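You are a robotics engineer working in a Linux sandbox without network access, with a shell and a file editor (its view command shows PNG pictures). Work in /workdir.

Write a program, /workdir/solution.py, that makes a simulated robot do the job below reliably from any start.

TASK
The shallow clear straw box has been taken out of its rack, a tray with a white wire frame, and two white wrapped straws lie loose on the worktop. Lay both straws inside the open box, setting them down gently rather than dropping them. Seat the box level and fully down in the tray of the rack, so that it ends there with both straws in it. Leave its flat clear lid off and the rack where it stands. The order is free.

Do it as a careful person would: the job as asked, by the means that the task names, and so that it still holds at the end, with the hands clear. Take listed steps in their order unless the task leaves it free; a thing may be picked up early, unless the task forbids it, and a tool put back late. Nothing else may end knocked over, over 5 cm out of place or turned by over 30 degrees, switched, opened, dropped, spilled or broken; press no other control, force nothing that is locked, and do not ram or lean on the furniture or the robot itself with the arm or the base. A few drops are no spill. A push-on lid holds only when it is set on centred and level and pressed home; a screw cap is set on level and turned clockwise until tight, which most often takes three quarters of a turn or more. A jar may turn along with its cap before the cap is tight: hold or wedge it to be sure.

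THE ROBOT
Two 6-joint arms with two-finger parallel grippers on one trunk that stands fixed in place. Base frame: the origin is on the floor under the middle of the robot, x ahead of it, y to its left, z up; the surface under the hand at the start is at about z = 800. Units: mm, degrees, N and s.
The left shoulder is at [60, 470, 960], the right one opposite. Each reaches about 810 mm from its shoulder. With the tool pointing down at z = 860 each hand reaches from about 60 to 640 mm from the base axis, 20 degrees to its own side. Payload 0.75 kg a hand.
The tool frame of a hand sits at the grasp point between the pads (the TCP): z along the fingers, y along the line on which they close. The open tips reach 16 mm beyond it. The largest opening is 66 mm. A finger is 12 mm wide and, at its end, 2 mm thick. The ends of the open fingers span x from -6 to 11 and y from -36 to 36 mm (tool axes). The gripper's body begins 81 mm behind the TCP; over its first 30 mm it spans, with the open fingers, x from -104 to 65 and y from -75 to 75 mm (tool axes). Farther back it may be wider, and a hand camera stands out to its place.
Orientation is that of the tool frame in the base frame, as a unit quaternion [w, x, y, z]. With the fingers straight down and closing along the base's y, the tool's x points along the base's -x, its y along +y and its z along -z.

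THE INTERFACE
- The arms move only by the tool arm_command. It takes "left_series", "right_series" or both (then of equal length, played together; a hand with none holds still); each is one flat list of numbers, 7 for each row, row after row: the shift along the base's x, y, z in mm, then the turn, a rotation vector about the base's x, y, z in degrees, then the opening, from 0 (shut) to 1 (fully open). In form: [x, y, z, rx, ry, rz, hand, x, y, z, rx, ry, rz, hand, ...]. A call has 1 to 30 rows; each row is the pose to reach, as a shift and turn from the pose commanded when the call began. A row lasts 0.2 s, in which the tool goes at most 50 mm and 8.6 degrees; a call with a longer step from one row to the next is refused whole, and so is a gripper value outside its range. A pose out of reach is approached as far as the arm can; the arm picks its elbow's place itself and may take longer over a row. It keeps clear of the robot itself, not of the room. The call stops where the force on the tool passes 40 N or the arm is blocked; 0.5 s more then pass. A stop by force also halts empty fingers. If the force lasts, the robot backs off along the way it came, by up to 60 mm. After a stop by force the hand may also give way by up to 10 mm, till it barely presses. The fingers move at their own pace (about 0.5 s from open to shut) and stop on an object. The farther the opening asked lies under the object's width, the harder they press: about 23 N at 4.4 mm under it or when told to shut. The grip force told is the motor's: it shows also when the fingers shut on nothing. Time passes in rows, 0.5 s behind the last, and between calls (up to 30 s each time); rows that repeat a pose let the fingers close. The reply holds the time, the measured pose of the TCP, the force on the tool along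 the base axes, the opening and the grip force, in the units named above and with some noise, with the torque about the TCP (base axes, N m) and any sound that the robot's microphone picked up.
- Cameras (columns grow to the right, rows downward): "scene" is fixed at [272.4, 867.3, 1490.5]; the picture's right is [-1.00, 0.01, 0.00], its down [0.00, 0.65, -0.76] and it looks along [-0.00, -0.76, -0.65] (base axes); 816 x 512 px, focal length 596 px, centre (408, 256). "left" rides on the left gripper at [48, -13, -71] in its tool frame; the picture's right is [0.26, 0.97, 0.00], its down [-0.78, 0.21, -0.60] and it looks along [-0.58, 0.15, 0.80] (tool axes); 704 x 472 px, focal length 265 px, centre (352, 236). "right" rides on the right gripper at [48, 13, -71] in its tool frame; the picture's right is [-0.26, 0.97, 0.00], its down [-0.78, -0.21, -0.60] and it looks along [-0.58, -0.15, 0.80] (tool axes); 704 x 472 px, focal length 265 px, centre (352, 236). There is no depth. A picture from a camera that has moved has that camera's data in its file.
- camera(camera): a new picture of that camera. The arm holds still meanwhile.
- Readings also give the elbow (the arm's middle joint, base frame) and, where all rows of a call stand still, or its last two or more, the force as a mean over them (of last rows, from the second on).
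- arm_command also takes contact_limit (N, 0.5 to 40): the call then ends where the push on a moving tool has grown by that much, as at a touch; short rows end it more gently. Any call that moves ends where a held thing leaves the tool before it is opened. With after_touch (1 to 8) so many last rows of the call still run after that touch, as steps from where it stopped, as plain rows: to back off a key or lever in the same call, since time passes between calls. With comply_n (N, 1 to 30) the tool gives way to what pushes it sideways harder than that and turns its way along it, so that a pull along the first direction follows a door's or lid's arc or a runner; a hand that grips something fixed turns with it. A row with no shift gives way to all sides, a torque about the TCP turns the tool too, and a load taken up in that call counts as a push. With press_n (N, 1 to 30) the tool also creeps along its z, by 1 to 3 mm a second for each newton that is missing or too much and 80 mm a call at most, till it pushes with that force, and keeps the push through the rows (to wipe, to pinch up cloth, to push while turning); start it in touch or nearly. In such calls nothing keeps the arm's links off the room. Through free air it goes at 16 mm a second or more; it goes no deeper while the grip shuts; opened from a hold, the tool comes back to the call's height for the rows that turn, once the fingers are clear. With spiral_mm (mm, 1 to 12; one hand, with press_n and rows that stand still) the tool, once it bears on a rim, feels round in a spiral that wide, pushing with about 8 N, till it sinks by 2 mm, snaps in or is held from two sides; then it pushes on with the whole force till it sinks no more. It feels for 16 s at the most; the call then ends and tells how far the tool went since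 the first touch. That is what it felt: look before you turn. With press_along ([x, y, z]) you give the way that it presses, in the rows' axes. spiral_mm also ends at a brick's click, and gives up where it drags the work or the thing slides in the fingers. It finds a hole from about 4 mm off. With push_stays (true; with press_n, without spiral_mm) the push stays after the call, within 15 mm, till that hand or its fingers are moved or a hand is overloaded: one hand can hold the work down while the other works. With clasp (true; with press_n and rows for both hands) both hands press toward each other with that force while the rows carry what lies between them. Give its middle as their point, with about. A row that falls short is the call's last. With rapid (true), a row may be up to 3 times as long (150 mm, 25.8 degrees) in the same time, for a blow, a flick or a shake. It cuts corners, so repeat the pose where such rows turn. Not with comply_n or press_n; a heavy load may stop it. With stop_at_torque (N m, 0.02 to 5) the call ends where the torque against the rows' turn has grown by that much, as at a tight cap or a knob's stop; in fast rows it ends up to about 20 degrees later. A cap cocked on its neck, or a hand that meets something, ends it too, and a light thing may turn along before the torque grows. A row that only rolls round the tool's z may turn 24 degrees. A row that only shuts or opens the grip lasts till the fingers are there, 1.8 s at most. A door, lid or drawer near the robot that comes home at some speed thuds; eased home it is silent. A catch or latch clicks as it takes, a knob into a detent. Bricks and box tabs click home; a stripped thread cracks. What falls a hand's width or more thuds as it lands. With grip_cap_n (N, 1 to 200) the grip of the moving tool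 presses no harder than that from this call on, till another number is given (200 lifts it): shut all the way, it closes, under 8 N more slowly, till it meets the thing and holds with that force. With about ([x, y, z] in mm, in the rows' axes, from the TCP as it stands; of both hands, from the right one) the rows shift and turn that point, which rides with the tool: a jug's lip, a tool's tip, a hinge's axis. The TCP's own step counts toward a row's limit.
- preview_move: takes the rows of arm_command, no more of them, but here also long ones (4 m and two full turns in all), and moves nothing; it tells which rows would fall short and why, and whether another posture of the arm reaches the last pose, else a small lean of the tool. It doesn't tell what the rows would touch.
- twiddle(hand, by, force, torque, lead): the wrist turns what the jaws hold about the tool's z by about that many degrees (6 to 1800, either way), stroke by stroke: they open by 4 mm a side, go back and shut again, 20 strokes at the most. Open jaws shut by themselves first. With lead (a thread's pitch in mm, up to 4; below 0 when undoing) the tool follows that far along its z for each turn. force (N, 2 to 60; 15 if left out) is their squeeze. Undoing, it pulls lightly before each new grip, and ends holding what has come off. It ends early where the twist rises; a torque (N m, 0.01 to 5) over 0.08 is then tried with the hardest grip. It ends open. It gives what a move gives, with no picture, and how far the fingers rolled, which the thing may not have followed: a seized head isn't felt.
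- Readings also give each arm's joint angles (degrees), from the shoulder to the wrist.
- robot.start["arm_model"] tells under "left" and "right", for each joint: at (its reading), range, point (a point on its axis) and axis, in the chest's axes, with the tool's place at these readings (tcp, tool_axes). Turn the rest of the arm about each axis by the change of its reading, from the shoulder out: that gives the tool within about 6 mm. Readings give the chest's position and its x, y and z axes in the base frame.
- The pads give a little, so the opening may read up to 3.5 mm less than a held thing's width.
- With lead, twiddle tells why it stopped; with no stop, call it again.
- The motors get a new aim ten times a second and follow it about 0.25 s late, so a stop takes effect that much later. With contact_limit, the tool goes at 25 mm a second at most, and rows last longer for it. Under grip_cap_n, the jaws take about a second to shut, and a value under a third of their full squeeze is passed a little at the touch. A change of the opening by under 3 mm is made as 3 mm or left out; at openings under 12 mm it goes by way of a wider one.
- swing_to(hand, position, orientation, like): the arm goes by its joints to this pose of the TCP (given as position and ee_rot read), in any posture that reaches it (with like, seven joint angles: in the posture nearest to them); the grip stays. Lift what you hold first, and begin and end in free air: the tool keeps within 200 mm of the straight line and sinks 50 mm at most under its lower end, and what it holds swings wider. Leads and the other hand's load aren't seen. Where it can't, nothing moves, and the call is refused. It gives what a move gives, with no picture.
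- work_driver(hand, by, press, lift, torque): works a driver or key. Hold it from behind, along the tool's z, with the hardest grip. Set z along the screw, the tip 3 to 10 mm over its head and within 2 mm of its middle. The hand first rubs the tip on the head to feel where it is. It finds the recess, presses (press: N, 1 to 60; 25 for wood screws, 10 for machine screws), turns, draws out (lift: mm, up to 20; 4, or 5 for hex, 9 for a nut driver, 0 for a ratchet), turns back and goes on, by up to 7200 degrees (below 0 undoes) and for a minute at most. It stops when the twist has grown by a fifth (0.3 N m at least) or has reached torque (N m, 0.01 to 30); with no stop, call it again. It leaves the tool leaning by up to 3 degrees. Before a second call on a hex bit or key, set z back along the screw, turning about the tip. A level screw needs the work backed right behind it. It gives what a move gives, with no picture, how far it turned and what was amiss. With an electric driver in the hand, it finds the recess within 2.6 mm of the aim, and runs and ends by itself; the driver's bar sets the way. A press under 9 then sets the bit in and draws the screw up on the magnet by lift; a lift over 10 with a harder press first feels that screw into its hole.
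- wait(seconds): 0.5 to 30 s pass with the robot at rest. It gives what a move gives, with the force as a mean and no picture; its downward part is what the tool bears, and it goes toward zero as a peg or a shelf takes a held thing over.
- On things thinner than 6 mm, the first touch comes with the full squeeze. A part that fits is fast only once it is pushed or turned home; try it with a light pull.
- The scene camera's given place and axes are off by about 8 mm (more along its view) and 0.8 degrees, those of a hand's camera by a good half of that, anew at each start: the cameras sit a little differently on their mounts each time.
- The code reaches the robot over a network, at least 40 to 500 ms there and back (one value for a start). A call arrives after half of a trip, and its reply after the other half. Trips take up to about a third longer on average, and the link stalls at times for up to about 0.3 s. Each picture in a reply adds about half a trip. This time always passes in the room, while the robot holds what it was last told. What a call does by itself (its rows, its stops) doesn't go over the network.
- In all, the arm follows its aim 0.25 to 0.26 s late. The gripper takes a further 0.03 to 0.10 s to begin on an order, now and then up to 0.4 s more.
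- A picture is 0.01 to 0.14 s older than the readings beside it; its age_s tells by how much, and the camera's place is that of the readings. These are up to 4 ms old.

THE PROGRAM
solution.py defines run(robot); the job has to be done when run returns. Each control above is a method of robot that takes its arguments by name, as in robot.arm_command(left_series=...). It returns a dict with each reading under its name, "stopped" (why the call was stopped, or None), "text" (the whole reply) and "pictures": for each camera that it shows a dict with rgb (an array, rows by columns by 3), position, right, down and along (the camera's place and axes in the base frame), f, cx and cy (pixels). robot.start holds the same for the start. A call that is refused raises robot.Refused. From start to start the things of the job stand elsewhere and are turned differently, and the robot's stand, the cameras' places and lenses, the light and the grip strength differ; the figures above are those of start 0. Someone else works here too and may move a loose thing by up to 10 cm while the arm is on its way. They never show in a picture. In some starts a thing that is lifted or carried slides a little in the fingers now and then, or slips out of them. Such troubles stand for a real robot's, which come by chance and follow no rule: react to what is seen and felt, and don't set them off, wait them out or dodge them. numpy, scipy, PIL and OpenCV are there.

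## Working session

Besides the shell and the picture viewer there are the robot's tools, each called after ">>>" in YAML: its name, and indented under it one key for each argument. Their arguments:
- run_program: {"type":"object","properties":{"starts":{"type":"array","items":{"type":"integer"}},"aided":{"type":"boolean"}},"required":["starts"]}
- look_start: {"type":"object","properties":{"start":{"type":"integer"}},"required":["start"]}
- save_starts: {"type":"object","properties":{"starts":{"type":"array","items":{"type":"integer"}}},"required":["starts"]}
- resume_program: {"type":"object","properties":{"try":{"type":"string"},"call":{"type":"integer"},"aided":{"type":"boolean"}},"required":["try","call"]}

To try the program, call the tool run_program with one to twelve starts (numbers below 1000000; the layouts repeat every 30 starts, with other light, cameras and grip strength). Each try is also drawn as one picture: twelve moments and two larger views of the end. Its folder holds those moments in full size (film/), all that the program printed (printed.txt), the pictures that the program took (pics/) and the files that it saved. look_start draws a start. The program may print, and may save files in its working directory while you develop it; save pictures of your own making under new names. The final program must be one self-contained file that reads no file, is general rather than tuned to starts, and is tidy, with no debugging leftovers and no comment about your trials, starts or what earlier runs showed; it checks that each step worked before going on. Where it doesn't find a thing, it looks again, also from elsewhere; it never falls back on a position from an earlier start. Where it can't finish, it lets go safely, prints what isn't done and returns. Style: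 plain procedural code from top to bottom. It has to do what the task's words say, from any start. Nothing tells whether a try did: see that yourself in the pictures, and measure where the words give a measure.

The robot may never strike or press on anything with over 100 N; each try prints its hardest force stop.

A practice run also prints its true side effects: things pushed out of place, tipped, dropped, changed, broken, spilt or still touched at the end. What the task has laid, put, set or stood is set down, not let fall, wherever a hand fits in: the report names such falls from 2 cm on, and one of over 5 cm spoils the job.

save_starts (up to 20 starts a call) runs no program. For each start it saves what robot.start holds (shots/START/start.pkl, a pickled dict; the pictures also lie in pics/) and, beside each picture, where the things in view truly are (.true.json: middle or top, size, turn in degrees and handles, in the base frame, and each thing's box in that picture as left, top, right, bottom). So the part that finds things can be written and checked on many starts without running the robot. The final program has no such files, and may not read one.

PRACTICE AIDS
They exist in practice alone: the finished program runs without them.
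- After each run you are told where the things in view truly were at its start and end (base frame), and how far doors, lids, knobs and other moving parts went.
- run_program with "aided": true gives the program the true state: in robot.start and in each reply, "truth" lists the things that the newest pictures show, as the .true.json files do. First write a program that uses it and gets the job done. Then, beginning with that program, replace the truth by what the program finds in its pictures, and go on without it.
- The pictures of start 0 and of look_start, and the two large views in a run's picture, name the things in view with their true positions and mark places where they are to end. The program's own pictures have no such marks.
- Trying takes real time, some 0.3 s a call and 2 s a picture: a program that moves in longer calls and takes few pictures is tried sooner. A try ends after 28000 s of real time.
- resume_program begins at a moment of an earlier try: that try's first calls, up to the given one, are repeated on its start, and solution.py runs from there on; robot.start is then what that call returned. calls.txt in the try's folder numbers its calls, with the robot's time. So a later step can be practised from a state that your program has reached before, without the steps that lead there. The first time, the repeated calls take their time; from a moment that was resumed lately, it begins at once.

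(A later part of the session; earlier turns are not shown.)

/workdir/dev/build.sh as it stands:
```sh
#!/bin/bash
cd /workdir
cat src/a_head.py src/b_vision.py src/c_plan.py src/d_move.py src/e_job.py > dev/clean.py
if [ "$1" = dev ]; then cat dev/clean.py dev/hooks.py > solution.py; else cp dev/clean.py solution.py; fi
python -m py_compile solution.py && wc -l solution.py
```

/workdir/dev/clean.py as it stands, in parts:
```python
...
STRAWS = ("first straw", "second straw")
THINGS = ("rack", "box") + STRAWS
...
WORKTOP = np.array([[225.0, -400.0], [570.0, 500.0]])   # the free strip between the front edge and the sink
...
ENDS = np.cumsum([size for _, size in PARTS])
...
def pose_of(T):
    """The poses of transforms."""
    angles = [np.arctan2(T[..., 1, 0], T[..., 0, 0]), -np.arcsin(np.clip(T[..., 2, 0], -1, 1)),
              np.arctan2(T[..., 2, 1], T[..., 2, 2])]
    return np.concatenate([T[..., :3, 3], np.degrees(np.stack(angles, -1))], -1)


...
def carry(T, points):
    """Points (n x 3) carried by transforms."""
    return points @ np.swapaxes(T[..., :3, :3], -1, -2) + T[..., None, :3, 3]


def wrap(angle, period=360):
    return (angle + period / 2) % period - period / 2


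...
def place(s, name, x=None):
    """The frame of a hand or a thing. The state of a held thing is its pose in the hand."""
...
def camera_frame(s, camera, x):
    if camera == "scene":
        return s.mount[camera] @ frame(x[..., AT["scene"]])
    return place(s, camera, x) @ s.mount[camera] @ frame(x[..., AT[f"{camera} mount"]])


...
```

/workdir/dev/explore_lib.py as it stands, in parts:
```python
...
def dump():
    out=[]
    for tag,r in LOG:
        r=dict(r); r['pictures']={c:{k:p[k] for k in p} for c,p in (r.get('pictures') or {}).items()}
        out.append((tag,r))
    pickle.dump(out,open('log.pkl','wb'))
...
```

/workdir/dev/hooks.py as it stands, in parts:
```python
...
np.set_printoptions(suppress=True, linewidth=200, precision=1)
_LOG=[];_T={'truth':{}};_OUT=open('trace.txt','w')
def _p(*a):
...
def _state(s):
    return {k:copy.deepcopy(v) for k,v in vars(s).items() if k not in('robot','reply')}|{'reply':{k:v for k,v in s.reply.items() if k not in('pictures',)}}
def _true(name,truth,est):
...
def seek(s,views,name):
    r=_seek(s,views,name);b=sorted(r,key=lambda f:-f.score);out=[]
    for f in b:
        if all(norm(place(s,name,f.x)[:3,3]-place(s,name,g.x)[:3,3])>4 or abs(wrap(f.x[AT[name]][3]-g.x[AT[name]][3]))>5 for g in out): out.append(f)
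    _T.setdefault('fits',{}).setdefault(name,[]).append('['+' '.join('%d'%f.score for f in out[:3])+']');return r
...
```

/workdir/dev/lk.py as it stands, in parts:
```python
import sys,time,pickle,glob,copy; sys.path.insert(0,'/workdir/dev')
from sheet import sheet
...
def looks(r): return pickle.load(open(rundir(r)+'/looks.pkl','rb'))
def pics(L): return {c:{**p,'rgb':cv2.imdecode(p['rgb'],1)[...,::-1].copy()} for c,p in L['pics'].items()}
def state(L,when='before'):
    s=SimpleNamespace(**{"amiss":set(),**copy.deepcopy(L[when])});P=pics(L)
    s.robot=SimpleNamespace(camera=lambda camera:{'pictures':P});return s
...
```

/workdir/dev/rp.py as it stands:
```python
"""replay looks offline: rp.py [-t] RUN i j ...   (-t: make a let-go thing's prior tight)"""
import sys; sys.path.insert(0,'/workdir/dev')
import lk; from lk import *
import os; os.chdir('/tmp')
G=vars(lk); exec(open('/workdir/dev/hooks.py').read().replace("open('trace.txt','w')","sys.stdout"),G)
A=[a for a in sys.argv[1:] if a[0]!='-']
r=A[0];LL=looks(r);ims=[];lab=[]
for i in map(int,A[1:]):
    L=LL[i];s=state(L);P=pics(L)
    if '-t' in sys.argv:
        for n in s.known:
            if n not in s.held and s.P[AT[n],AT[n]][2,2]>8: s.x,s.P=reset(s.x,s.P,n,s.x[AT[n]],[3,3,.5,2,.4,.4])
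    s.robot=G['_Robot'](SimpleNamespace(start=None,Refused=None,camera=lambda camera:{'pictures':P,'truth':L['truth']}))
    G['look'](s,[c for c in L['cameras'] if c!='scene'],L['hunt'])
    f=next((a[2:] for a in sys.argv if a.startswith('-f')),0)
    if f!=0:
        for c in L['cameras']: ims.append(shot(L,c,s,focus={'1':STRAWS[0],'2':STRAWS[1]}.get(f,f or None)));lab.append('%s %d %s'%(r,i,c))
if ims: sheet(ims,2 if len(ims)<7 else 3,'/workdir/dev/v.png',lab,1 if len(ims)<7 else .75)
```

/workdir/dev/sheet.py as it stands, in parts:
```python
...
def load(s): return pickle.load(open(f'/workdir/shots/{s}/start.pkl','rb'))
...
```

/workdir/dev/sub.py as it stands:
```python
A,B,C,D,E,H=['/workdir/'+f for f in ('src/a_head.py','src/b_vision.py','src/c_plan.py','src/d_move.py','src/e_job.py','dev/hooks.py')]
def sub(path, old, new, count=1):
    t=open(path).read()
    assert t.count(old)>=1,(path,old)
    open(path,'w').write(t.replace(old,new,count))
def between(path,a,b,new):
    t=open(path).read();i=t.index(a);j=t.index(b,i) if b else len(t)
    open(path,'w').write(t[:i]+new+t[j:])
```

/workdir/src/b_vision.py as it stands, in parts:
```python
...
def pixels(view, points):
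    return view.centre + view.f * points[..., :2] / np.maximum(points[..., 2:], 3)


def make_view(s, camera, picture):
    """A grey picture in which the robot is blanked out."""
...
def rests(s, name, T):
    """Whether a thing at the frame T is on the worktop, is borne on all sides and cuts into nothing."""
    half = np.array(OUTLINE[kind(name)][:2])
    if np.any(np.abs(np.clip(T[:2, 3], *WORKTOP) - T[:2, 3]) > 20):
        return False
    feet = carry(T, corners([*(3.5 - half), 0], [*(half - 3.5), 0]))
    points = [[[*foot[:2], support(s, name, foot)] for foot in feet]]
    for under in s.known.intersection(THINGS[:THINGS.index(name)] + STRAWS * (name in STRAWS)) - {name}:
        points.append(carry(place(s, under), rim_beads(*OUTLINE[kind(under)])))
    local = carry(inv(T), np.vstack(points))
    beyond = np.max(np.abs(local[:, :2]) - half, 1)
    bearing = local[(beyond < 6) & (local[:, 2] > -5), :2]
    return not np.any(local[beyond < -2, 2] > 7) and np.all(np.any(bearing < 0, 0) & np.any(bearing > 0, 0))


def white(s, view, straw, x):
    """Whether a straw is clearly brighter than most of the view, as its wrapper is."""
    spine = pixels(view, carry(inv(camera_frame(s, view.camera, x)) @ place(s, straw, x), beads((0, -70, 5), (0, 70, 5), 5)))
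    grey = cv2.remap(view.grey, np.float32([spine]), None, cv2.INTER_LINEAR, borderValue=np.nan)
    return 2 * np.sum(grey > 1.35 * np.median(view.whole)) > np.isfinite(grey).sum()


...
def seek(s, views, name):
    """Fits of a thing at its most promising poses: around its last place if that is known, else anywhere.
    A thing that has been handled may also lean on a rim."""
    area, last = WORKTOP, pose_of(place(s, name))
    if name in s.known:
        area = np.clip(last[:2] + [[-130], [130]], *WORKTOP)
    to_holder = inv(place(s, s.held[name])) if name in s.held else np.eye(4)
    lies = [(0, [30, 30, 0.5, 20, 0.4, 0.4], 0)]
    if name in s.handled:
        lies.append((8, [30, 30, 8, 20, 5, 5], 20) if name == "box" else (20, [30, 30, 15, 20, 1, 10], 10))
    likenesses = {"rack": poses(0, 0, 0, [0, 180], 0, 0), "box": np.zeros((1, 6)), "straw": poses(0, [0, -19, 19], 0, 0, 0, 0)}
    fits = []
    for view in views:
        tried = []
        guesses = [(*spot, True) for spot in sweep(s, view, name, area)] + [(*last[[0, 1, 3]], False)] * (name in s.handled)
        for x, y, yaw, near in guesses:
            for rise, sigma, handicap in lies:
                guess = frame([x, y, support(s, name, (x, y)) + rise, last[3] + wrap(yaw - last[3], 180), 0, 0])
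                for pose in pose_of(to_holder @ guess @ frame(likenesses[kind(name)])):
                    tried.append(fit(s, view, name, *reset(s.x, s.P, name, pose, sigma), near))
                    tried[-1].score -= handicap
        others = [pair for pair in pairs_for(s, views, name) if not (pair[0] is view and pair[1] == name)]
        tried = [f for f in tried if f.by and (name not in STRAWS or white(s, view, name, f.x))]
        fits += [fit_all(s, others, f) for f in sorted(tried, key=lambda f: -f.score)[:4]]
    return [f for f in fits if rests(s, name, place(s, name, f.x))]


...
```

```bash
cd /workdir && export OMP_NUM_THREADS=1 OPENBLAS_NUM_THREADS=1 && python - <<'E'
import sys; sys.path.insert(0,'dev')
from sub import *
sub(B,'''s.known.intersection(THINGS[:THINGS.index(name)] + STRAWS * (name in STRAWS)) - {name}:''','''s.known.intersection(THINGS[:THINGS.index(name)] + STRAWS * (name in STRAWS)) - s.amiss - {name}:''')
sub(B,'''    if name in s.known:
        area = np.clip(last[:2] + [[-130], [130]], *WORKTOP)''','''    if name in s.known - s.amiss:
        area = np.clip(last[:2] + [[-130], [130]], *WORKTOP)''')
sub(B,'''around its last place if that is known, else anywhere.''','''around its place if that isn't in doubt, else anywhere.''')
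E
dev/build.sh dev && python dev/rp.py 61s1 18 | cut -c1-170
cat > dev/reg.py <<'E'
"""replay all looks of runs; print those with large errors or changed seen sets"""
import sys; sys.path.insert(0,'/workdir/dev')
import lk; from lk import *
import os,io; os.chdir('/tmp')
G=vars(lk); buf=io.StringIO(); G['_BUF']=buf
exec(open('/workdir/dev/hooks.py').read().replace("open('trace.txt','w')","_BUF"),G)
for r in sys.argv[1:]:
    n=0;t0=time.time()
    for i,L in enumerate(looks(r)):
        if r=='61s1' and i>17: break
        s=state(L);P=pics(L);buf.seek(0);buf.truncate()
        s.robot=G['_Robot'](SimpleNamespace(start=None,Refused=None,camera=lambda camera:{'pictures':P,'truth':L['truth']}))
        seen=G['look'](s,[c for c in L['cameras'] if c!='scene'],L['hunt']);o=state(L,'after');n+=1
        bad=[k for k in THINGS if (k in seen)!=(k in L['seen']) or k in s.known and norm(place(s,k)[:3,3]-place(o,k)[:3,3])>3]
        if bad: print(r,i,bad);print(buf.getvalue(),flush=True)
    print(r,n,'looks',round(time.time()-t0),'s',flush=True)
E
(python dev/reg.py 61s0 61s1 61s4 > /tmp/r1.txt 2>&1 &) ; python dev/reg.py 61s5 61s7 61s20 > /tmp/r2.txt 2>&1; sleep 20; cut -c1-170 /tmp/r1.txt /tmp/r2.txt
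```

```text
1404 solution.py
#3 LOOK 0 ['scene', 'left', 'right'] hunt ['rack', 'box', 'first straw', 'second straw'] 21.6s
     rack   slr [ 524.3 -406.4  800.9  -22.2    0.2    0. ]  t-12/1.0 | t-40/0.9 [304 158 104] ERR [ 1.3  0.6  0.9 -0.2  0. ]
     box    s-r [ 414.1 -241.3  802.2 -116.     0.5    0.1]  [168] | t290/0.9 [266 83 -4] ERR [ 3.   0.5  2.2 -0.   0. ]
     first  s-r [ 414.3 -259.1  805.9 -136.5    0.7   -0.7] box t34/0.9 | t66/0.9 [55] ERR [ 1.3  0.8  1.9 -0.5  0. ]
     second s-r [ 422.5 -243.8  805.9   43.4    0.     0. ] box t17/0.7 | t19/0.9 [47 27 17] ERR [2.5 1.2 1.9 0.4 0. ]
61s0 24 looks 151 s
61s1 13 ['box', 'first straw']
#3 LOOK 37 ['scene', 'left', 'right'] hunt ['rack', 'box', 'first straw', 'second straw'] 15.0s
     rack   slr [ 426.5 -230.3  800.2  -96.2    0.1   -0.1]  t171/1.0 | t422/1.0 [402 167 24] ERR [ 1.5 -0.3  0.2 -0.2  0. ]
     box    slr [352.1 -46.7 800.7 -76.    0.1   0.6]  [89 44] | t204/1.0 [187 151 55] ERR [-2.1  3.2  0.7  0.   0. ]
     first  s-r [356.7 -62.9 804.8 -95.8   1.8   0.4] box t18/0.9 | t29/0.9 [18 11] ERR [ 0.7 -1.   0.8  0.2  0. ]
     second s-r [353.3 -44.1 804.5  83.   -1.1  -0.6] box t24/0.9 | t40/0.9 [29] ERR [ 1.3 -0.2  0.5  0.   0. ]

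61s1 18 looks 108 s
61s5 16 looks 95 s
61s7 17 looks 93 s
61s20 7 ['first straw']
#3 LOOK 40 ['scene', 'left', 'right'] hunt ['rack', 'box', 'first straw', 'second straw'] 12.3s
     rack   slr [ 302.6 -198.8  800.    14.5   -0.3    0.2]  t230/1.0 | t354/1.0 [336 201] ERR [ 2.6 -0.8  0.   0.5  0. ]
     box    slr [390.7  50.9 799.6 -89.   -0.2  -0. ]  t93/1.0 | t248/1.0 [227 112 98] ERR [ 1.7 -1.  -0.4  0.   0. ]
     first  s-- [388.3  65.3 803.4  78.   -0.   -0.1] box t7/0.9 | t14/0.9 [10] ERR [ 64.3 -23.7 -28.6   4.   21. ]
     second sl- [278.2 163.6 800.3  70.1  -0.2  -0.3]  t45/1.0 | t97/1.0 [83] ERR [ 1.2 -0.4  0.3  0.1  0. ]

61s20 8 ['first straw']
#2 LOOK 41 ['scene', 'left'] hunt ['second straw'] 5.2s
     rack   s-- [ 301.1 -198.4  800.    14.5   -0.2    0.2]  t231/1.0 | t240/1.0 ERR [ 1.1 -0.4  0.   0.5  0. ]
     box    sl- [389.   51.4 799.6 -88.8  -0.2  -0.1]  t84/1.0 | t150/1.0 ERR [ 0.  -0.5 -0.4  0.2  0. ]
     first  sl- [317.7  88.1 826.2  71.1  -0.   21.6] box t5/0.9 | t21/0.9 [33] ERR [-5.3 -1.3 -6.  -2.9 21. ]
     second sl- [276.9 163.9 800.3  70.   -0.2  -0.3]  t41/0.9 | t83/1.0 [69] ERR [-0.1 -0.1  0.3  0.   0. ]

61s20 11 ['first straw']
#2 LOOK 44 ['scene', 'left'] hunt ['second straw'] 5.9s
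     rack   sl- [ 301.5 -198.9  800.1   14.4   -0.1    0.1]  t108/0.5 | t163/0.5 ERR [ 1.5 -0.9  0.1  0.4  0. ]
     box    sl- [389.7  51.  799.7 -88.9  -0.2  -0. ]  t62/0.9 | t173/1.0 ERR [ 0.7 -1.  -0.3  0.1  0. ]
     first  --- [389.2  65.  803.6  77.8   0.    0.6] box t1/0.9 | t-7/1.0 [] ERR [ 2.2 27.  -0.4  5.8  0. ]
     second sl- [388.3  37.2 803.5  71.6  -0.1  -0.1]  t15/0.8 | t67/1.0 [54 26] ERR [ 1.2 -0.8 -0.5 -0.4  0. ]

61s20 25 looks 145 s
```

```bash
cd /workdir && sleep 60; cat /tmp/r1.txt | tail -12 | cut -c1-170; awk '/LOOK 4 /,/LOOK 13 /' runs/061_start20/trace.txt | cut -c1-200
```

```text
61s0 24 looks 151 s
61s1 13 ['box', 'first straw']
#3 LOOK 37 ['scene', 'left', 'right'] hunt ['rack', 'box', 'first straw', 'second straw'] 15.0s
     rack   slr [ 426.5 -230.3  800.2  -96.2    0.1   -0.1]  t171/1.0 | t422/1.0 [402 167 24] ERR [ 1.5 -0.3  0.2 -0.2  0. ]
     box    slr [352.1 -46.7 800.7 -76.    0.1   0.6]  [89 44] | t204/1.0 [187 151 55] ERR [-2.1  3.2  0.7  0.   0. ]
     first  s-r [356.7 -62.9 804.8 -95.8   1.8   0.4] box t18/0.9 | t29/0.9 [18 11] ERR [ 0.7 -1.   0.8  0.2  0. ]
     second s-r [353.3 -44.1 804.5  83.   -1.1  -0.6] box t24/0.9 | t40/0.9 [29] ERR [ 1.3 -0.2  0.5  0.   0. ]

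61s1 18 looks 108 s
61s4 21 looks 106 s
#38 LOOK 4 ['scene', 'left', 'right'] hunt [] 1.0s
     rack   s-- [ 301.8 -199.1  800.1   14.6   -0.1    0.1]  t126/0.6 | t127/0.6 
     box    slr [389.4  50.8 799.4 -88.6  -0.3  -0.1]  t34/0.5 | t198/0.8 ERR [ 0.4 -1.1 -0.6  0.4  0. ]
     first  --- [389.6  64.2 850.3  71.2   0.8  -0.2] left t-10/0.6 ERR [ 69.6 -24.7   0.3   0.2   1. ]
     second s-- [276.8 163.6 800.4  70.4  -0.1  -0.3]  t44/1.0 | t43/1.0 ERR [-0.3 -0.4  0.4  0.4  0. ]
#39 move r [475.9 -68.  955.9 120.  -43.2  -0.1] err [ 0.3 -0.6 -1.2  0.1 -0.   0.2] F [9.7, 5.6, 0.0] op 65.9 0.1 t 84.5
#42 LOOK 5 ['scene', 'left', 'right'] hunt [] 1.0s
     rack   s-- [ 302.3 -199.3  800.1   14.7   -0.1    0.1]  t129/0.6 | t130/0.6 
     box    slr [390.1  50.9 799.5 -88.6  -0.2  -0. ]  t34/0.5 | t199/0.8 ERR [ 1.1 -1.  -0.5  0.4  0. ]
     first  --- [390.3  64.2 850.8  71.2   1.   -0.3] left t6/0.7 ERR [ 70.3 -24.7  -0.2   0.2   1. ]
     second s-r [277.  163.4 800.3  70.5  -0.1  -0.3]  t44/1.0 | t57/1.0 ERR [-0.  -0.6  0.3  0.5  0. ]
#43 move l [393.2  63.8 867.3 -18.6  -0.3  -0.4] err [ 1.   0.5 -1.2 -0.2  0.1 -0.2] F [-1.0, 2.0, -2.4] op 11.2 3.8 t 88.4
#44 move l [393.2  63.8 831.3 -18.6  -0.3  -0.4] err [ 1.1 -0.5  0.   0.2  0.  -0. ] F [-0.9, 0.4, -1.6] op 11.2 3.5 t 91.0
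#54 touch l [393.2  63.8 820.3 -18.6  -0.3  -0.4] None z [9.7 6.8 5.8 4.7 3.7 2.7 2.3 2.3 2.  2. ] Fz [ 2.3  3.1  5.2  6.4  5.8  6.8  4.7  5.2  6.2 -1.5] err [ 0.1  0.2  2.  -0.2 -0.1 -0.2]
#55 fingers l 19.6 -> 20.2 0.1 [394.4  63.9 822.3 -18.8  -0.7  -0.6]
#56 move l [394.4  63.9 880.  -18.8  -0.7  -0.6] err [ 0.8 -0.5 -0.8  0.1 -0.1 -0. ] F [13.4, -15.2, 0.4] op 20.2 0.1 t 104.1
#57 move l [369.1  75.7 948.3 -18.8  -0.8  -0.6] err [-1.5  0.5 -0.5  0.2  0.2  0.1] F [-2.9, 4.2, -3.5] op 20.2 0.0 t 106.7
#58 fingers l 66.0 -> 65.9 0.1 [368.3  75.6 949.1 -18.6  -0.7  -0.7]
#60 LOOK 6 ['scene', 'left'] hunt ['first straw'] 2.6s
     rack   sl- [ 302.  -199.3  800.    14.6   -0.1    0.1]  t131/0.6 | t147/0.6 
     box    sl- [390.1  51.1 799.7 -88.8  -0.3  -0. ]  t72/0.9 | t165/0.9 ERR [ 1.1 -0.8 -0.3  0.2  0. ]
     first  --- [389.9  65.  803.5  71.2   0.    0. ]  t10/0.9 | t2/1.0 [] ERR [ 65.9 -24.  -28.5  -2.8  21. ]
     second sl- [277.2 163.1 800.2  70.1  -0.2  -0.3]  t45/1.0 | t54/1.0 ERR [ 0.2 -0.9  0.2  0.1  0. ]
#61 move l [ 230.  400. 1090.  -55.  -15.    0.] err [-1.6  0.5  0.2  0.1  0.3  0.3] F [0.4, -2.9, -0.8] op 65.9 0.1 t 116.7
#62 move r [ 230. -400. 1090.   55.  -15.    0.] err [-0.3  2.1 -0.5  0.3 -0.  -0.1] F [1.8, 0.4, -2.1] op 65.9 0.1 t 123.3
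#65 LOOK 7 ['scene', 'left', 'right'] hunt ['rack', 'box', 'first straw', 'second straw'] 14.2s
     rack   slr [ 302.2 -198.6  800.    14.6   -0.2    0.2]  t230/1.0 | t354/1.0 [336 204 15] ERR [ 2.2 -0.6  0.   0.6  0. ]
     box    slr [389.7  51.3 799.6 -88.8  -0.2  -0. ]  t93/1.0 | t234/1.0 [224 117 97] ERR [ 0.7 -0.6 -0.4  0.2  0. ]
     first  --- [389.9  64.9 803.5  71.1  -0.   -0. ] box t7/0.9 | t8/0.9 [] ERR [ 65.9 -24.1 -28.5  -2.9  21. ]
     second sl- [277.  163.7 800.3  70.2  -0.2  -0.3]  t45/1.0 | t97/1.0 [83 -8 -10] ERR [-0.  -0.3  0.3  0.2  0. ]
CHOOSE second straw ('1.9', 'left', array([ 0. ,  3. , 15.7, 90. , -0. ,  0. ]), array([390. ,  37.3, 803.7,  71.2,   0.2,  -0. ])) 1.3s
#66 move l [ 299.2  164.1  945.3 -199.8    0.3   -0.2] err [ 0.5 -1.6  0.2 -0.3  0.1  0.3] F [2.0, -4.2, 0.8] op 65.9 0.1 t 146.5
#68 LOOK 8 ['scene', 'left'] hunt ['second straw'] 4.1s
     rack   s-- [ 301.1 -198.4  800.    14.5   -0.2    0.2]  t231/1.0 | t240/1.0 ERR [ 1.1 -0.4  0.   0.5  0. ]
     box    sl- [389.   51.4 799.6 -88.8  -0.2  -0.1]  t84/1.0 | t150/1.0 ERR [ 0.  -0.5 -0.4  0.2  0. ]
     first  s-- [390.4  64.3 803.5  77.2   0.    0.1] box t5/0.9 | t21/0.9 [] ERR [ 66.4 -24.7 -28.5   3.2  21. ]
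     second sl- [276.9 163.9 800.3  70.   -0.2  -0.3]  t41/0.9 | t83/1.0 [69] ERR [-0.1 -0.1  0.3  0.   0. ]
#69 move l [ 274.   164.9  861.  -200.     0.3   -0.2] err [ 1.8  1.2  1.7 -0.2  0.1  0.1] F [-4.7, 5.0, -1.4] op 65.9 0.0 t 153.7
#71 LOOK 9 ['scene', 'left'] hunt ['second straw'] 3.5s
     rack   s-- [ 301.8 -198.8  800.    14.5   -0.2    0.1]  t231/1.0 | t232/1.0 ERR [ 1.7 -0.8  0.   0.5  0. ]
     box    sl- [389.7  51.  799.6 -88.7  -0.2  -0. ]  t83/1.0 | t106/1.0 ERR [ 0.7 -0.9 -0.4  0.3  0. ]
     first  s-- [389.1  65.  803.6  77.9   0.    0.6] box t18/0.9 | t17/0.9 [] ERR [ 65.2 -24.  -28.4   3.9  21. ]
     second sl- [278.4 163.4 800.2  70.   -0.3  -0.3]  t23/0.6 | t60/0.7 [48 30] ERR [ 1.4 -0.6  0.2  0.   0. ]
#72 fingers l 0 -> 0.0 25.9 [ 278.2  165.5  862.7 -200.2    0.7   -0. ]
#73 fingers l 30 -> 29.9 0.1 [ 277.9  165.2  862.8 -200.2    0.6    0.1]
#74 move l [ 275.5  164.4  842.9 -200.     0.3   -0.3] err [ 0.3  0.3  1.5  0.2  0.2 -0. ] F [-2.8, 4.6, -0.7] op 29.9 0.0 t 163.7
#75 move l [ 275.5  164.4  827.2 -200.     0.3   -0.3] err [0.  0.3 0.1 0.1 0.1 0.1] F [-2.3, 2.2, -1.6] op 29.9 0.0 t 165.8
#86 touch l [ 275.5  164.4  815.9 -200.     0.3   -0.3] None z [ 9.5  6.4  4.9  4.1  3.9  3.3  1.7 -0.1 -0.6 -1.1 -1.1] Fz [ 5.   2.2  6.1  5.2  5.9  6.3  6.1  5.8  6.4 10.8 -3. ] err [ 0.7 -0.8 -1.1 
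#87 move l [ 276.3  163.5  816.  -200.1    0.2   -0.1] err [-0.1  0.3 -0.9 -0.1  0.1 -0.1] F [-0.6, 1.5, -3.2] op 29.9 0.0 t 177.5
#88 move l [ 276.3  163.5  816.5 -200.1    0.2   -0.1] err [-0.6  0.3 -1.4  0.1 -0.2 -0.1] F [4.4, -6.7, -2.2] op 29.9 0.0 t 179.4
#89 move l [ 276.3  163.5  817.  -200.1    0.2   -0.1] err [-0.2  0.4  0.8 -0.   0.  -0. ] F [2.4, -3.4, -0.8] op 29.9 0.1 t 181.4
#90 fingers l 13 -> 13.0 0.0 [ 275.7  163.5  818.  -200.2   -0.     0.1]
   jaws [9.5, 11.6] 11.2 3.0 1.5s
#91 pinch 11.60 -> 11.2 3.0 [ 276.1  163.2  818.1 -200.2    0.1    0.2]
#92 move l [ 276.1  163.2  838.1 -200.2    0.1    0.2] err [-0.5  0.5 -0.4  0.1 -0.1 -0. ] F [-0.4, -0.9, -1.3] op 11.2 3.1 t 186.5
#93 move l [ 388.1   37.7  867.6 -198.7   -0.1    0.7] err [-3.6 -1.1 -0.7 -0.3 -0.4 -0.1] F [-2.9, 2.0, -1.8] op 11.2 3.2 t 191.3
#94 move l [ 388.1   37.7  867.6 -198.7   -0.1    0.7] err [2.9 0.6 0.6 0.3 0.2 0.4] F [0.0, 0.7, -1.2] op 11.2 3.2 t 193.3
#95 move l [ 388.1   37.7  867.6 -198.7   -0.1    0.7] err [ 0.6  1.3  0.7 -0.2  0.  -0.4] F [-10.4, 13.5, -3.9] op 11.2 2.9 t 195.2
#96 move r [ 419.4 -102.4  978.1  119.1  -34.1    0. ] err [-0.1 -0.9  0.8  0.1  0.1 -0. ] F [-12.8, -7.4, -5.6] op 65.9 0.2 t 201.2
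#99 LOOK 10 ['scene', 'left', 'right'] hunt ['box'] 7.0s
     rack   slr [ 301.6 -198.8  800.    14.4   -0.2    0.1]  t93/0.4 | t121/0.4 ERR [ 1.6 -0.8  0.   0.4  0. ]
     box    slr [389.2  51.1 799.6 -88.9  -0.2  -0. ]  t75/0.6 | t216/0.9 [197 80 53] ERR [ 0.2 -0.8 -0.4  0.1  0. ]
     first  --- [388.7  65.1 803.6  77.7   0.    0.6] box t3/0.6 | t-9/0.9 [] ERR [ 43.7  -8.9 -23.4  -9.3  17. ]
     second slr [392.2  36.6 851.5  70.7   0.2  -0.2] left t27/0.5 ERR [ 1.2 -1.4  0.5 -0.3  0. ]
#100 move l [ 387.5   38.2  867.9 -198.6    0.     0.5] err [ 1.3 -0.4  0.5 -0.1  0.2  0.2] F [12.7, -16.0, 1.0] op 11.2 2.8 t 210.9
#101 move l [ 387.5   38.2  831.9 -198.6    0.     0.5] err [-1.2  1.3 -0.9 -0.1 -0.1 -0. ] F [-0.4, 0.8, -1.1] op 11.2 3.1 t 213.5
#108 touch l [ 387.5   38.2  820.9 -198.6    0.     0.5] None z [5.7 3.3 2.4 1.6 1.5 1.3 3.1] Fz [ 0.9  0.4  1.6  2.9  5.5  6.  -2.5] err [-0.9 -0.2  3.1  0.3 -0.4 -0.1]
#109 fingers l 19.6 -> 20.2 0.1 [ 386.8   37.8  824.4 -198.3   -0.2    0.3]
#110 move l [ 386.8   37.8  880.  -198.3   -0.2    0.3] err [ 0.8 -1.1 -0.9 -0.1  0.1  0.2] F [14.3, -16.9, 2.1] op 20.2 0.1 t 224.0
#111 move l [ 402.9   49.1  953.3 -211.2    7.2    0. ] err [-0.3 -1.3  2.8  0.1  0.4  0.2] F [10.9, -15.2, 5.4] op 20.2 0.0 t 226.5
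#112 fingers l 66.0 -> 65.9 0.1 [ 402.5   47.9  955.9 -211.1    7.6    0.2]
#114 LOOK 11 ['scene', 'left'] hunt ['second straw'] 4.7s
     rack   sl- [ 301.6 -198.9  800.1   14.4   -0.2    0.1]  t108/0.5 | t163/0.5 ERR [ 1.6 -0.9  0.1  0.4  0. ]
     box    sl- [389.7  50.9 799.7 -88.9  -0.2  -0. ]  t62/0.9 | t173/1.0 ERR [ 0.7 -1.  -0.3  0.1  0. ]
     first  sl- [342.7  67.5 804.   93.3   0.   -0.4] box t1/0.9 | t-7/1.0 [25 13] ERR [ -2.3  -6.5 -23.    6.3  17. ]
     second sl- [388.2  37.1 803.5  71.6  -0.1  -0.1]  t15/0.8 | t67/1.0 [49] ERR [ 1.2 -0.9 -0.5 -0.4  0. ]
#116 move l [ 230.  400. 1090.  -55.  -15.    0.] err [ 0.3  1.1  4.1  0.1 -0.4  0.4] F [1.3, 1.8, 5.0] op 65.9 0.0 t 240.8
#117 move r [ 230. -400. 1090.   55.  -15.    0.] err [ 0.4 -1.4  0.9 -0.2 -0.3  0. ] F [4.7, 0.8, 4.2] op 65.9 0.0 t 246.8
#120 LOOK 12 ['scene', 'left', 'right'] hunt ['rack', 'box', 'first straw', 'second straw'] 14.1s
     rack   s-r [ 301.5 -198.5  799.9   14.4   -0.2    0.2]  t230/1.0 | t316/1.0 [303 174 -22] ERR [ 1.5 -0.5 -0.1  0.4  0. ]
     box    slr [389.4  51.  799.5 -89.   -0.2  -0.1]  t99/1.0 | t258/1.0 [262 105 96] ERR [ 0.4 -1.  -0.5  0.   0. ]
     first  s-- [342.6  67.5 803.7  93.3  -0.   -1.1]  t13/0.9 | t13/0.9 [12] ERR [ -2.4  -6.5 -23.3   6.3  17. ]
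     second slr [388.2  37.1 803.9  72.1  -0.2  -0.2] box t22/0.9 | t69/0.9 [54] ERR [ 1.2 -0.9 -0.1  0.1  0. ]
   route l least 0.76 1.0s
CHOOSE first straw ('3.0', 'left', array([  0. , -33. ,  15.7, -90. ,  -0. ,   0. ]), array([389.2,  65. , 803.4,  71. ,   0.2,   0. ])) 1.1s
#121 move l [318.7  65.  948.8   3.2  -1.1   0. ] err [-1.9  0.  -4.3 -0.   0.2  0.7] F [0.5, 1.0, -4.3] op 65.9 0.1 t 268.3
#123 LOOK 13 ['scene', 'left'] hunt ['first straw'] 2.7s
```

```bash
cd /workdir && export OMP_NUM_THREADS=1 OPENBLAS_NUM_THREADS=1 && awk '/LOOK 1 /,/LOOK 4 /' runs/061_start20/trace.txt | grep -vE "^     (rack|box|second)" | cut -c1-200; python dev/lk.py -fbox 61s20:4l,5r,6l,8l,9s,11l
```

```text
#10 LOOK 1 ['scene', 'left'] hunt ['first straw'] 1.8s
     first  sl- [353.8 250.4 800.1  63.   -0.    0. ]  t47/1.0 | t94/1.0 [80] ERR [-1.2 -0.6  0.1 -0.   0. ]
#11 move l [356.5 249.  860.8 -27.    0.    0. ] err [-0.6  1.2 -1.  -0.2  0.2  0.1] F [-3.5, 3.8, -1.4] op 65.9 0.1 t 38.9
#13 LOOK 2 ['scene', 'left'] hunt ['first straw'] 1.5s
     first  -l- [354.2 250.8 800.2  62.9  -0.    0. ]  t0/0.6 | t11/0.7 [18] ERR [ 66.2 -37.2   0.2  -0.1   0. ]
#14 fingers l 0 -> 0.0 26.3 [356.3 247.2 860.9 -27.3  -0.1   0.1]
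#15 fingers l 30 -> 29.9 0.1 [356.8 247.5 861.  -27.3  -0.2   0.3]
#16 move l [356.9 249.4 842.9 -27.1   0.    0. ] err [-1.  -0.7 -1.2  0.1  0.  -0. ] F [1.3, -1.6, -2.7] op 29.9 0.1 t 46.9
#17 move l [356.9 249.4 827.1 -27.1   0.    0. ] err [-0.8 -0.6 -0.   0.  -0.1  0.1] F [-3.0, 2.4, -3.5] op 29.9 0.1 t 49.1
#25 touch l [356.9 249.4 815.9 -27.1   0.    0. ] None z [7.5 7.  6.2 4.8 2.9 0.6 0.6 1.5] Fz [ 4.4  5.6  6.3  6.3  6.2  5.9 10.   0.3] err [ 0.5 -0.1  1.5 -0.1  0.2 -0. ]
#26 move l [357.3 249.3 818.6 -27.2   0.2   0. ] err [-0.2 -0.1 -0.2 -0.1  0.1  0.1] F [-0.1, 1.9, -3.5] op 29.9 0.0 t 58.5
#27 fingers l 13 -> 13.0 0.0 [357.3 249.1 818.6 -27.3   0.3   0.1]
   jaws [9.5, 11.6] 11.2 3.4 1.5s
#28 pinch 11.60 -> 11.2 3.4 [357.9 248.9 818.8 -27.3   0.2   0. ]
#29 move l [357.9 248.9 838.8 -27.3   0.2   0. ] err [ 1.4 -1.7  1.5 -0.  -0.3 -0.2] F [0.6, -0.6, -2.3] op 11.2 2.8 t 63.7
#30 move l [392.8  63.5 867.9 -18.8   0.2  -0.2] err [-2.2 -0.9 -0.3  0.   0.1 -0.1] F [-2.8, 2.3, -2.5] op 11.2 3.1 t 68.1
#31 move r [451.  -81.2 953.2 119.5 -43.6   0. ] err [ 0.6 -1.2 -1.4  0.   0.3  0.6] F [4.6, 2.7, -1.4] op 65.9 0.1 t 74.6
   register right [ 0.9 -2.2 -3.2 -0.3 -0.2  0.1] 
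#34 LOOK 3 ['scene', 'left', 'right'] hunt ['box'] 3.0s
     first  --- [389.3  64.5 849.5  71.3   0.6  -0.1] left t-5/0.7 ERR [ 70.3 -25.4  -0.5   0.3   1. ]
#35 move r [473.1 -65.8 952.6 119.2 -43.5   0.7] err [ 0.8 -0.   5.9  0.7  0.3 -0.9] F [-20.5, -10.4, -4.9] op 65.9 0.0 t 80.7
#38 LOOK 4 ['scene', 'left', 'right'] hunt [] 1.0s
```

View /workdir/dev/v.png

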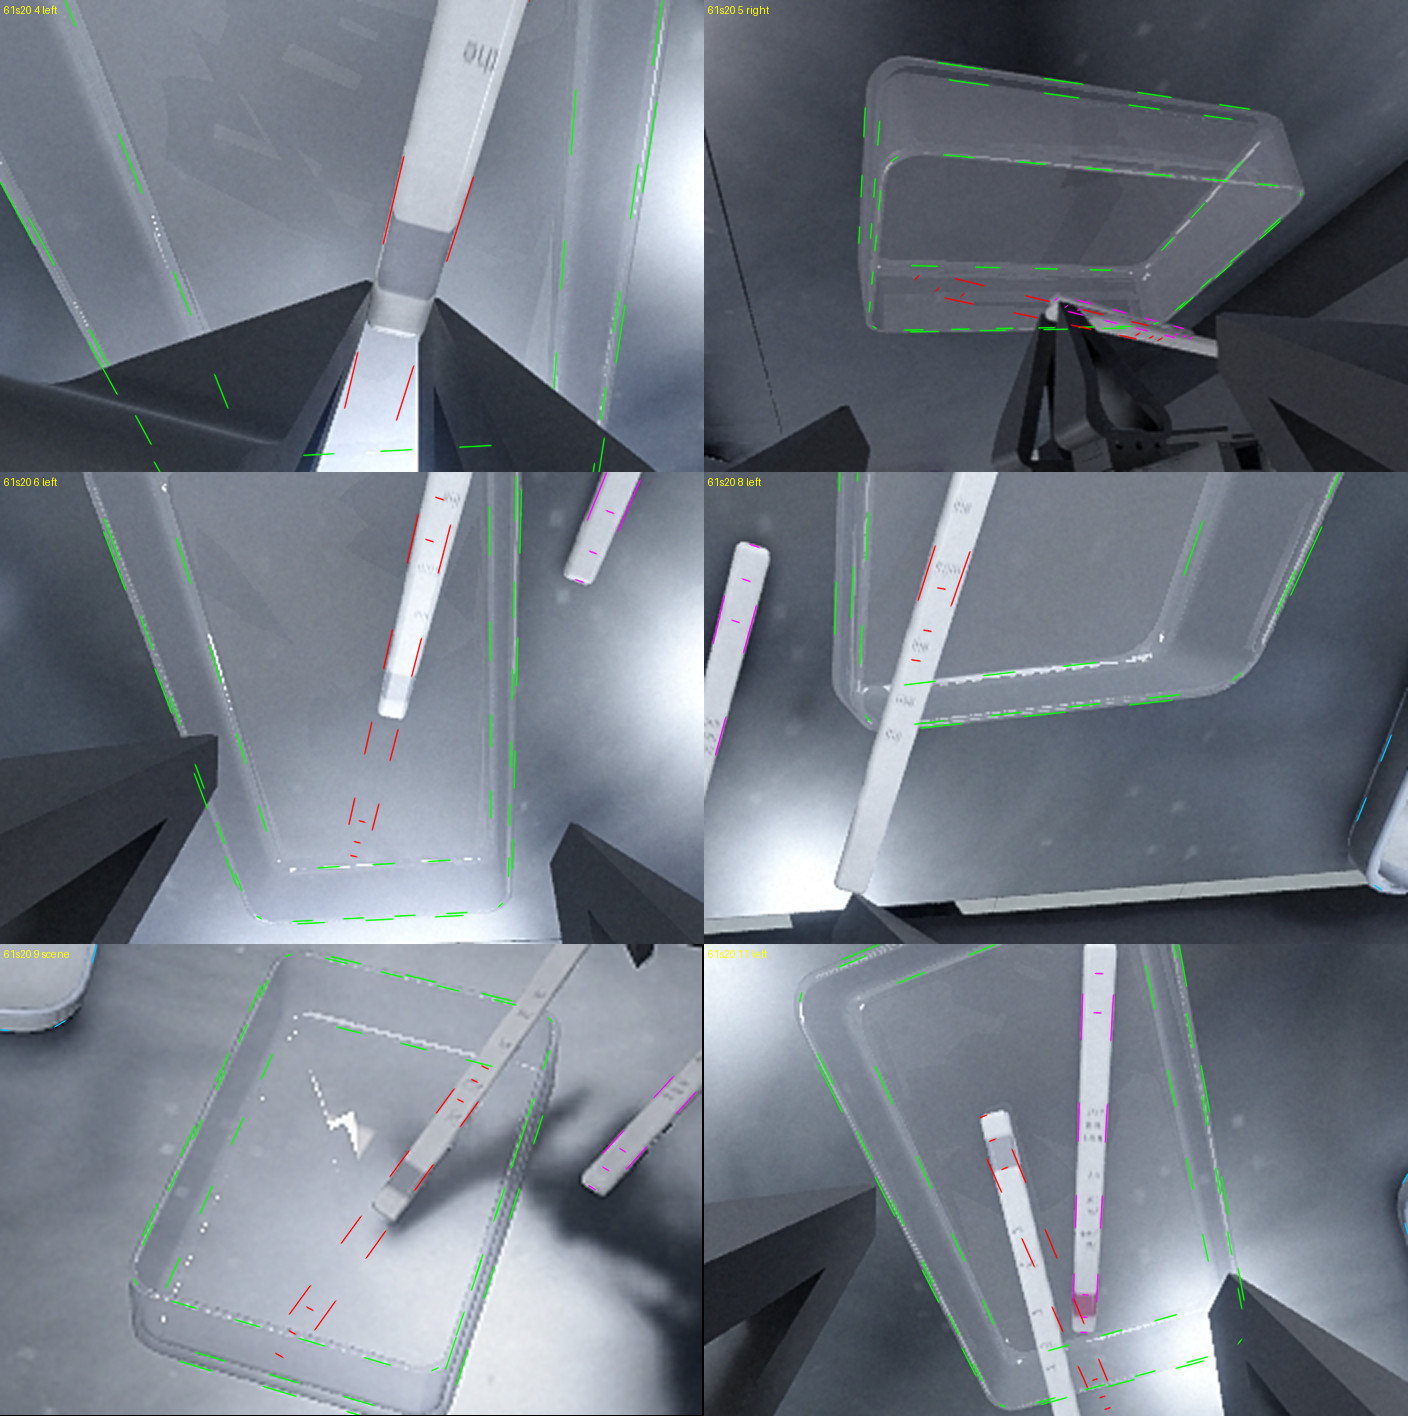

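```bash
cd /workdir && export OMP_NUM_THREADS=1 OPENBLAS_NUM_THREADS=1 && cat > dev/white.py <<'E'
import sys,warnings; sys.path.insert(0,'/workdir/dev');warnings.simplefilter('ignore')
from lk import *
R=[]
for d in sorted(glob.glob('/workdir/runs/0[2-9]*/looks.pkl')):
    try: LL=pickle.load(open(d,'rb'))
    except Exception: continue
    for i,L in enumerate(LL):
        s=state(L,'after')
        if len(s.x)!=ENDS[-1] or not isinstance(L['seen'],dict): break
        P=pics(L);T=[t for t in L['truth'] if t['name']=='wrapped straw']
        for c in L['cameras']:
            v=make_view(s,c,P[c])
            for n in STRAWS:
                if n not in s.known or not T: continue
                p=pose_of(place(s,n));e=min(norm(p[:3]+[0,0,3]-t['centre'])+1.5*abs(wrap(p[3]-t['yaw'],180)) for t in T)
                M=inv(camera_frame(s,c,s.x))@place(s,n)
                pts=np.array([[x,y,5] for x in (0,-11,11) for y in np.arange(-115,116,2.)])
                q=carry(M,pts);uv=pixels(v,q).astype(np.float32)
                a=cv2.remap(v.grey,uv[None],None,cv2.INTER_LINEAR,borderValue=np.nan)[0];a[q[:,2]<15]=np.nan
                R.append(dict(id='%ds%s:%d%s'%(int(d[14:17]),d[23:].split('/')[0],i,c[0]),n=n,err=e,by=c in L['seen'].get(n,()),seen=n in L['seen'],g=a.reshape(3,-1),med=np.median(v.whole),held=s.held.get(n)))
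pickle.dump(R,open('/tmp/white.pkl','wb'));print(len(R))
E
python dev/white.py && cat > /tmp/w2.py <<'E'
import pickle,numpy as np,warnings;warnings.simplefilter('ignore')
np.set_printoptions(suppress=True,precision=2,linewidth=200)
R=pickle.load(open('/tmp/white.pkl','rb'));y=np.arange(-115,116,2.)
def feats(r):
    g=r['g'];seg=np.array([np.median(g[:,np.abs(y-c)<=10],1) for c in (-100,-60,-40,-20,0,20,40,60,100)]) # 9x3
    sp=seg[:,0];con=sp-np.nanmin(seg[:,1:],1);con2=sp-np.nanmax(seg[:,1:],1);lev=np.nanmax(sp[1:-1]) if np.isfinite(sp[1:-1]).any() else np.nan
    return sp/lev,con/lev,con2/lev,lev/r['med']
for ratio,cc in ((.8,.05),(.8,.1),(.85,.08),(.9,.05),(.75,1)):
    out={}
    for grp,sel in (('true',lambda r:r['err']<11 and r['by']),('trueunseen',lambda r:r['err']<11 and not r['by'] and r['seen']),('false',lambda r:r['err']>25 and r['by'])):
        n=[];m=[]
        for r in filter(sel,R):
            a,c,c2,l=feats(r);n.append(np.sum((a[1:-1]<ratio)&(c[1:-1]<cc)));m.append(np.sum((a[[0,-1]]>.9)&(c2[[0,-1]]>.1)))
        out[grp]=(np.bincount(n,minlength=5).tolist(),np.bincount(m,minlength=3).tolist())
    print(ratio,cc,out)
for r in R:
    a,c,c2,l=feats(r)
    if r['err']<11 and r['by'] and (np.sum((a[1:-1]<.85)&(c[1:-1]<.08))>1 or np.sum((a[[0,-1]]>.9)&(c2[[0,-1]]>.1))): print('T',r['id'],r['n'][:1],r['held'],a,c)
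for r in R:
    a,c,c2,l=feats(r)
    if r['err']>25 and r['by'] and r['id'][:2] in('61','30'): print('F',r['id'],r['n'][:1],int(r['err']),np.sum((a[1:-1]<.85)&(c[1:-1]<.08)),np.sum((a[[0,-1]]>.9)&(c2[[0,-1]]>.1)),round(l,2))
E
python /tmp/w2.py | cut -c1-220 | head -90
```

```text
2690
0.8 0.05 {'true': ([1730, 168, 1, 1, 0], [1898, 2, 0]), 'trueunseen': ([392, 15, 3, 4, 0], [412, 2, 0]), 'false': ([49, 13, 1, 10, 3, 2], [64, 14, 0])}
0.8 0.1 {'true': ([1616, 276, 6, 2, 0], [1898, 2, 0]), 'trueunseen': ([388, 17, 5, 4, 0], [412, 2, 0]), 'false': ([41, 21, 1, 10, 2, 3], [64, 14, 0])}
0.85 0.08 {'true': ([1606, 277, 12, 5, 0], [1898, 2, 0]), 'trueunseen': ([381, 20, 4, 5, 3, 1], [412, 2, 0]), 'false': ([43, 17, 3, 0, 12, 3], [64, 14, 0])}
0.9 0.05 {'true': ([1674, 215, 6, 3, 2], [1898, 2, 0]), 'trueunseen': ([382, 17, 4, 2, 7, 2], [412, 2, 0]), 'false': ([49, 10, 2, 2, 2, 12, 1], [64, 14, 0])}
0.75 1 {'true': ([1323, 573, 3, 1, 0], [1898, 2, 0]), 'trueunseen': ([394, 18, 1, 1, 0], [412, 2, 0]), 'false': ([32, 22, 0, 12, 8, 3, 1], [64, 14, 0])}
T 24s19:13l s box [0.88 0.59 0.99 1.   0.99 0.92 0.86 0.76 0.6 ] [0.   0.04 0.38 0.38 0.38 0.3  0.22 0.08 0.05]
T 24s19:32r f box [ nan 0.84 0.99 1.   0.92 0.85 0.84 0.81 0.53] [  nan -0.12  0.09  0.08  0.05  0.05  0.15  0.25  0.  ]
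T 24s19:35s s box [0.71 1.   0.9  0.78 0.79 0.78 0.89 0.79 0.54] [ 0.    0.3   0.29  0.12  0.1   0.05  0.15  0.07 -0.01]
T 24s22:13r f box [0.51 0.64 0.85 0.79 0.81 1.   1.   0.83 0.59] [ 0.    0.02  0.28  0.23  0.03  0.01  0.02 -0.05  0.03]
T 24s7:12s f box [0.78 0.49 0.83 1.   0.99 0.94 0.91 0.85 0.87] [ 0.07 -0.23 -0.08  0.22  0.28  0.09  0.04  0.01  0.  ]
T 24s7:13s f None [0.79 0.46 0.81 1.   0.98 0.93 0.9  0.84 0.85] [ 0.02 -0.25 -0.08  0.25  0.25  0.07  0.02  0.01 -0.  ]
T 24s7:14s f None [0.79 0.45 0.82 1.   0.98 0.93 0.89 0.84 0.86] [ 0.03 -0.26 -0.07  0.26  0.23  0.07  0.03  0.01  0.01]
T 24s7:15s f None [0.68 0.47 0.82 1.   0.99  nan  nan  nan  nan] [ 0.14 -0.24 -0.08  0.24  0.25   nan   nan   nan   nan]
T 30s19:17s f box [0.58 0.97 1.   0.99 0.92 0.86 0.84 0.72 0.83] [ 0.32  0.18  0.21  0.22  0.17  0.09  0.08 -0.01  0.07]
T 30s19:17l f box [0.62 1.   0.99 0.94 0.89 0.87 0.83 0.69 0.67] [ 0.03  0.36  0.27  0.18  0.11  0.08  0.08 -0.04 -0.01]
T 30s19:17l s box [0.76 0.65 0.81 0.82 0.91 0.94 0.97 1.   0.63] [ 0.06 -0.09  0.05  0.07  0.16  0.21  0.24  0.35  0.  ]
T 30s2:13l f box [ nan 0.61 0.95 0.91 1.   0.97 0.72 0.72 0.82] [  nan  0.    0.31  0.21  0.26  0.18 -0.04 -0.01  0.03]
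T 30s2:14s f box [0.76 0.63 0.85 0.89 0.92 1.    nan  nan  nan] [ 0.01 -0.15  0.06  0.07  0.1   0.14   nan   nan   nan]
T 30s22:30s f box [0.67 0.75 0.95 0.96 0.99 0.97 1.   0.81 0.57] [0.05 0.06 0.25 0.28 0.3  0.26 0.25 0.02 0.14]
T 30s22:31s f box [0.67 0.7  0.9  0.92 0.98 0.97 1.   0.78 0.51] [ 0.    0.04  0.21  0.23  0.28  0.27  0.25 -0.03  0.01]
T 30s3:23s f box [0.63 0.97 0.99 1.   0.81 0.94 0.87 0.69 0.68] [0.02 0.41 0.42 0.39 0.07 0.38 0.29 0.03 0.03]
T 61s20:10l s left [ nan  nan 1.   0.92 0.83 0.92 0.95 0.66 0.98] [  nan   nan  0.44  0.35   nan   nan   nan -0.12  0.78]
T 61s20:10r s left [0.55 1.   0.98  nan  nan  nan 0.92 0.69 0.99] [ 0.02  0.44  0.35   nan   nan   nan  0.2  -0.04  0.77]
T 61s20:22l f box [0.59 0.79 1.   0.73 0.99 0.97 0.94 0.9  0.59] [-0.06  0.06  0.25  0.06  0.2   0.18  0.24  0.26  0.19]
F 30s7:16s f 295 4 0 1.39
F 30s7:16r f 295 0 0 1.74
F 30s7:17s f 295 4 0 1.37
F 30s7:17r f 295 0 0 1.82
F 30s7:18s f 295 4 0 1.38
F 30s7:18r f 295 0 0 1.8
F 30s7:19s f 295 4 0 1.37
F 30s7:19r f 295 0 0 1.82
F 30s7:20s f 295 4 0 1.38
F 30s7:20r f 295 0 0 1.8
F 30s7:21s f 295 4 0 1.38
F 30s7:21r f 295 0 0 1.83
F 30s7:22s f 295 4 0 1.39
F 30s7:22r f 295 0 1 1.82
F 30s7:23s f 295 4 0 1.38
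F 30s7:23r f 295 0 1 1.8
F 30s7:24s f 295 4 0 1.39
F 30s7:24r f 295 0 1 1.82
F 30s7:25s f 295 4 0 1.38
F 30s7:25r f 295 0 1 1.83
F 61s1:13s f 66 0 0 2.0
F 61s1:13r f 66 0 0 2.29
F 61s1:18s f 31 4 0 1.96
F 61s1:18s s 28 1 0 1.93
F 61s1:18r f 31 5 0 2.32
F 61s1:18r s 28 2 0 2.31
F 61s1:19s s 237 5 0 1.34
F 61s1:19l s 237 0 0 1.34
F 61s1:19r s 237 0 0 1.28
F 61s1:20l s 323 0 1 2.14
F 61s1:20r s 323 1 1 1.61
F 61s1:21s s 303 0 0 1.28
F 61s1:21l s 303 0 1 1.73
F 61s1:21r s 303 0 0 1.91
F 61s1:22s s 303 0 0 1.28
F 61s1:22l s 303 0 1 1.73
F 61s1:22r s 303 0 0 1.91
F 61s1:23s s 303 0 0 1.28
F 61s1:23l s 303 0 1 1.81
F 61s1:23r s 303 1 0 1.91
F 61s1:24s s 303 0 0 1.28
F 61s1:24l s 303 0 1 1.83
F 61s1:24r s 303 1 0 2.0
F 61s1:25s s 303 0 0 1.29
F 61s1:25l s 303 0 1 1.81
F 61s1:25r s 303 0 0 1.97
F 61s1:26s s 303 0 0 1.28
F 61s1:26l s 303 0 1 1.85
F 61s1:26r s 303 1 0 2.03
F 61s1:27s s 303 0 0 1.28
F 61s1:27l s 303 0 1 1.85
F 61s1:27r s 303 1 0 1.96
F 61s20:2l f 76 2 0 1.99
F 61s20:8s f 81 0 0 2.15
F 61s20:9s f 80 0 0 2.19
F 61s20:11s f 33 1 0 2.11
F 61s20:11l f 33 4 0 2.35
F 61s20:12s f 33 1 0 1.95
```

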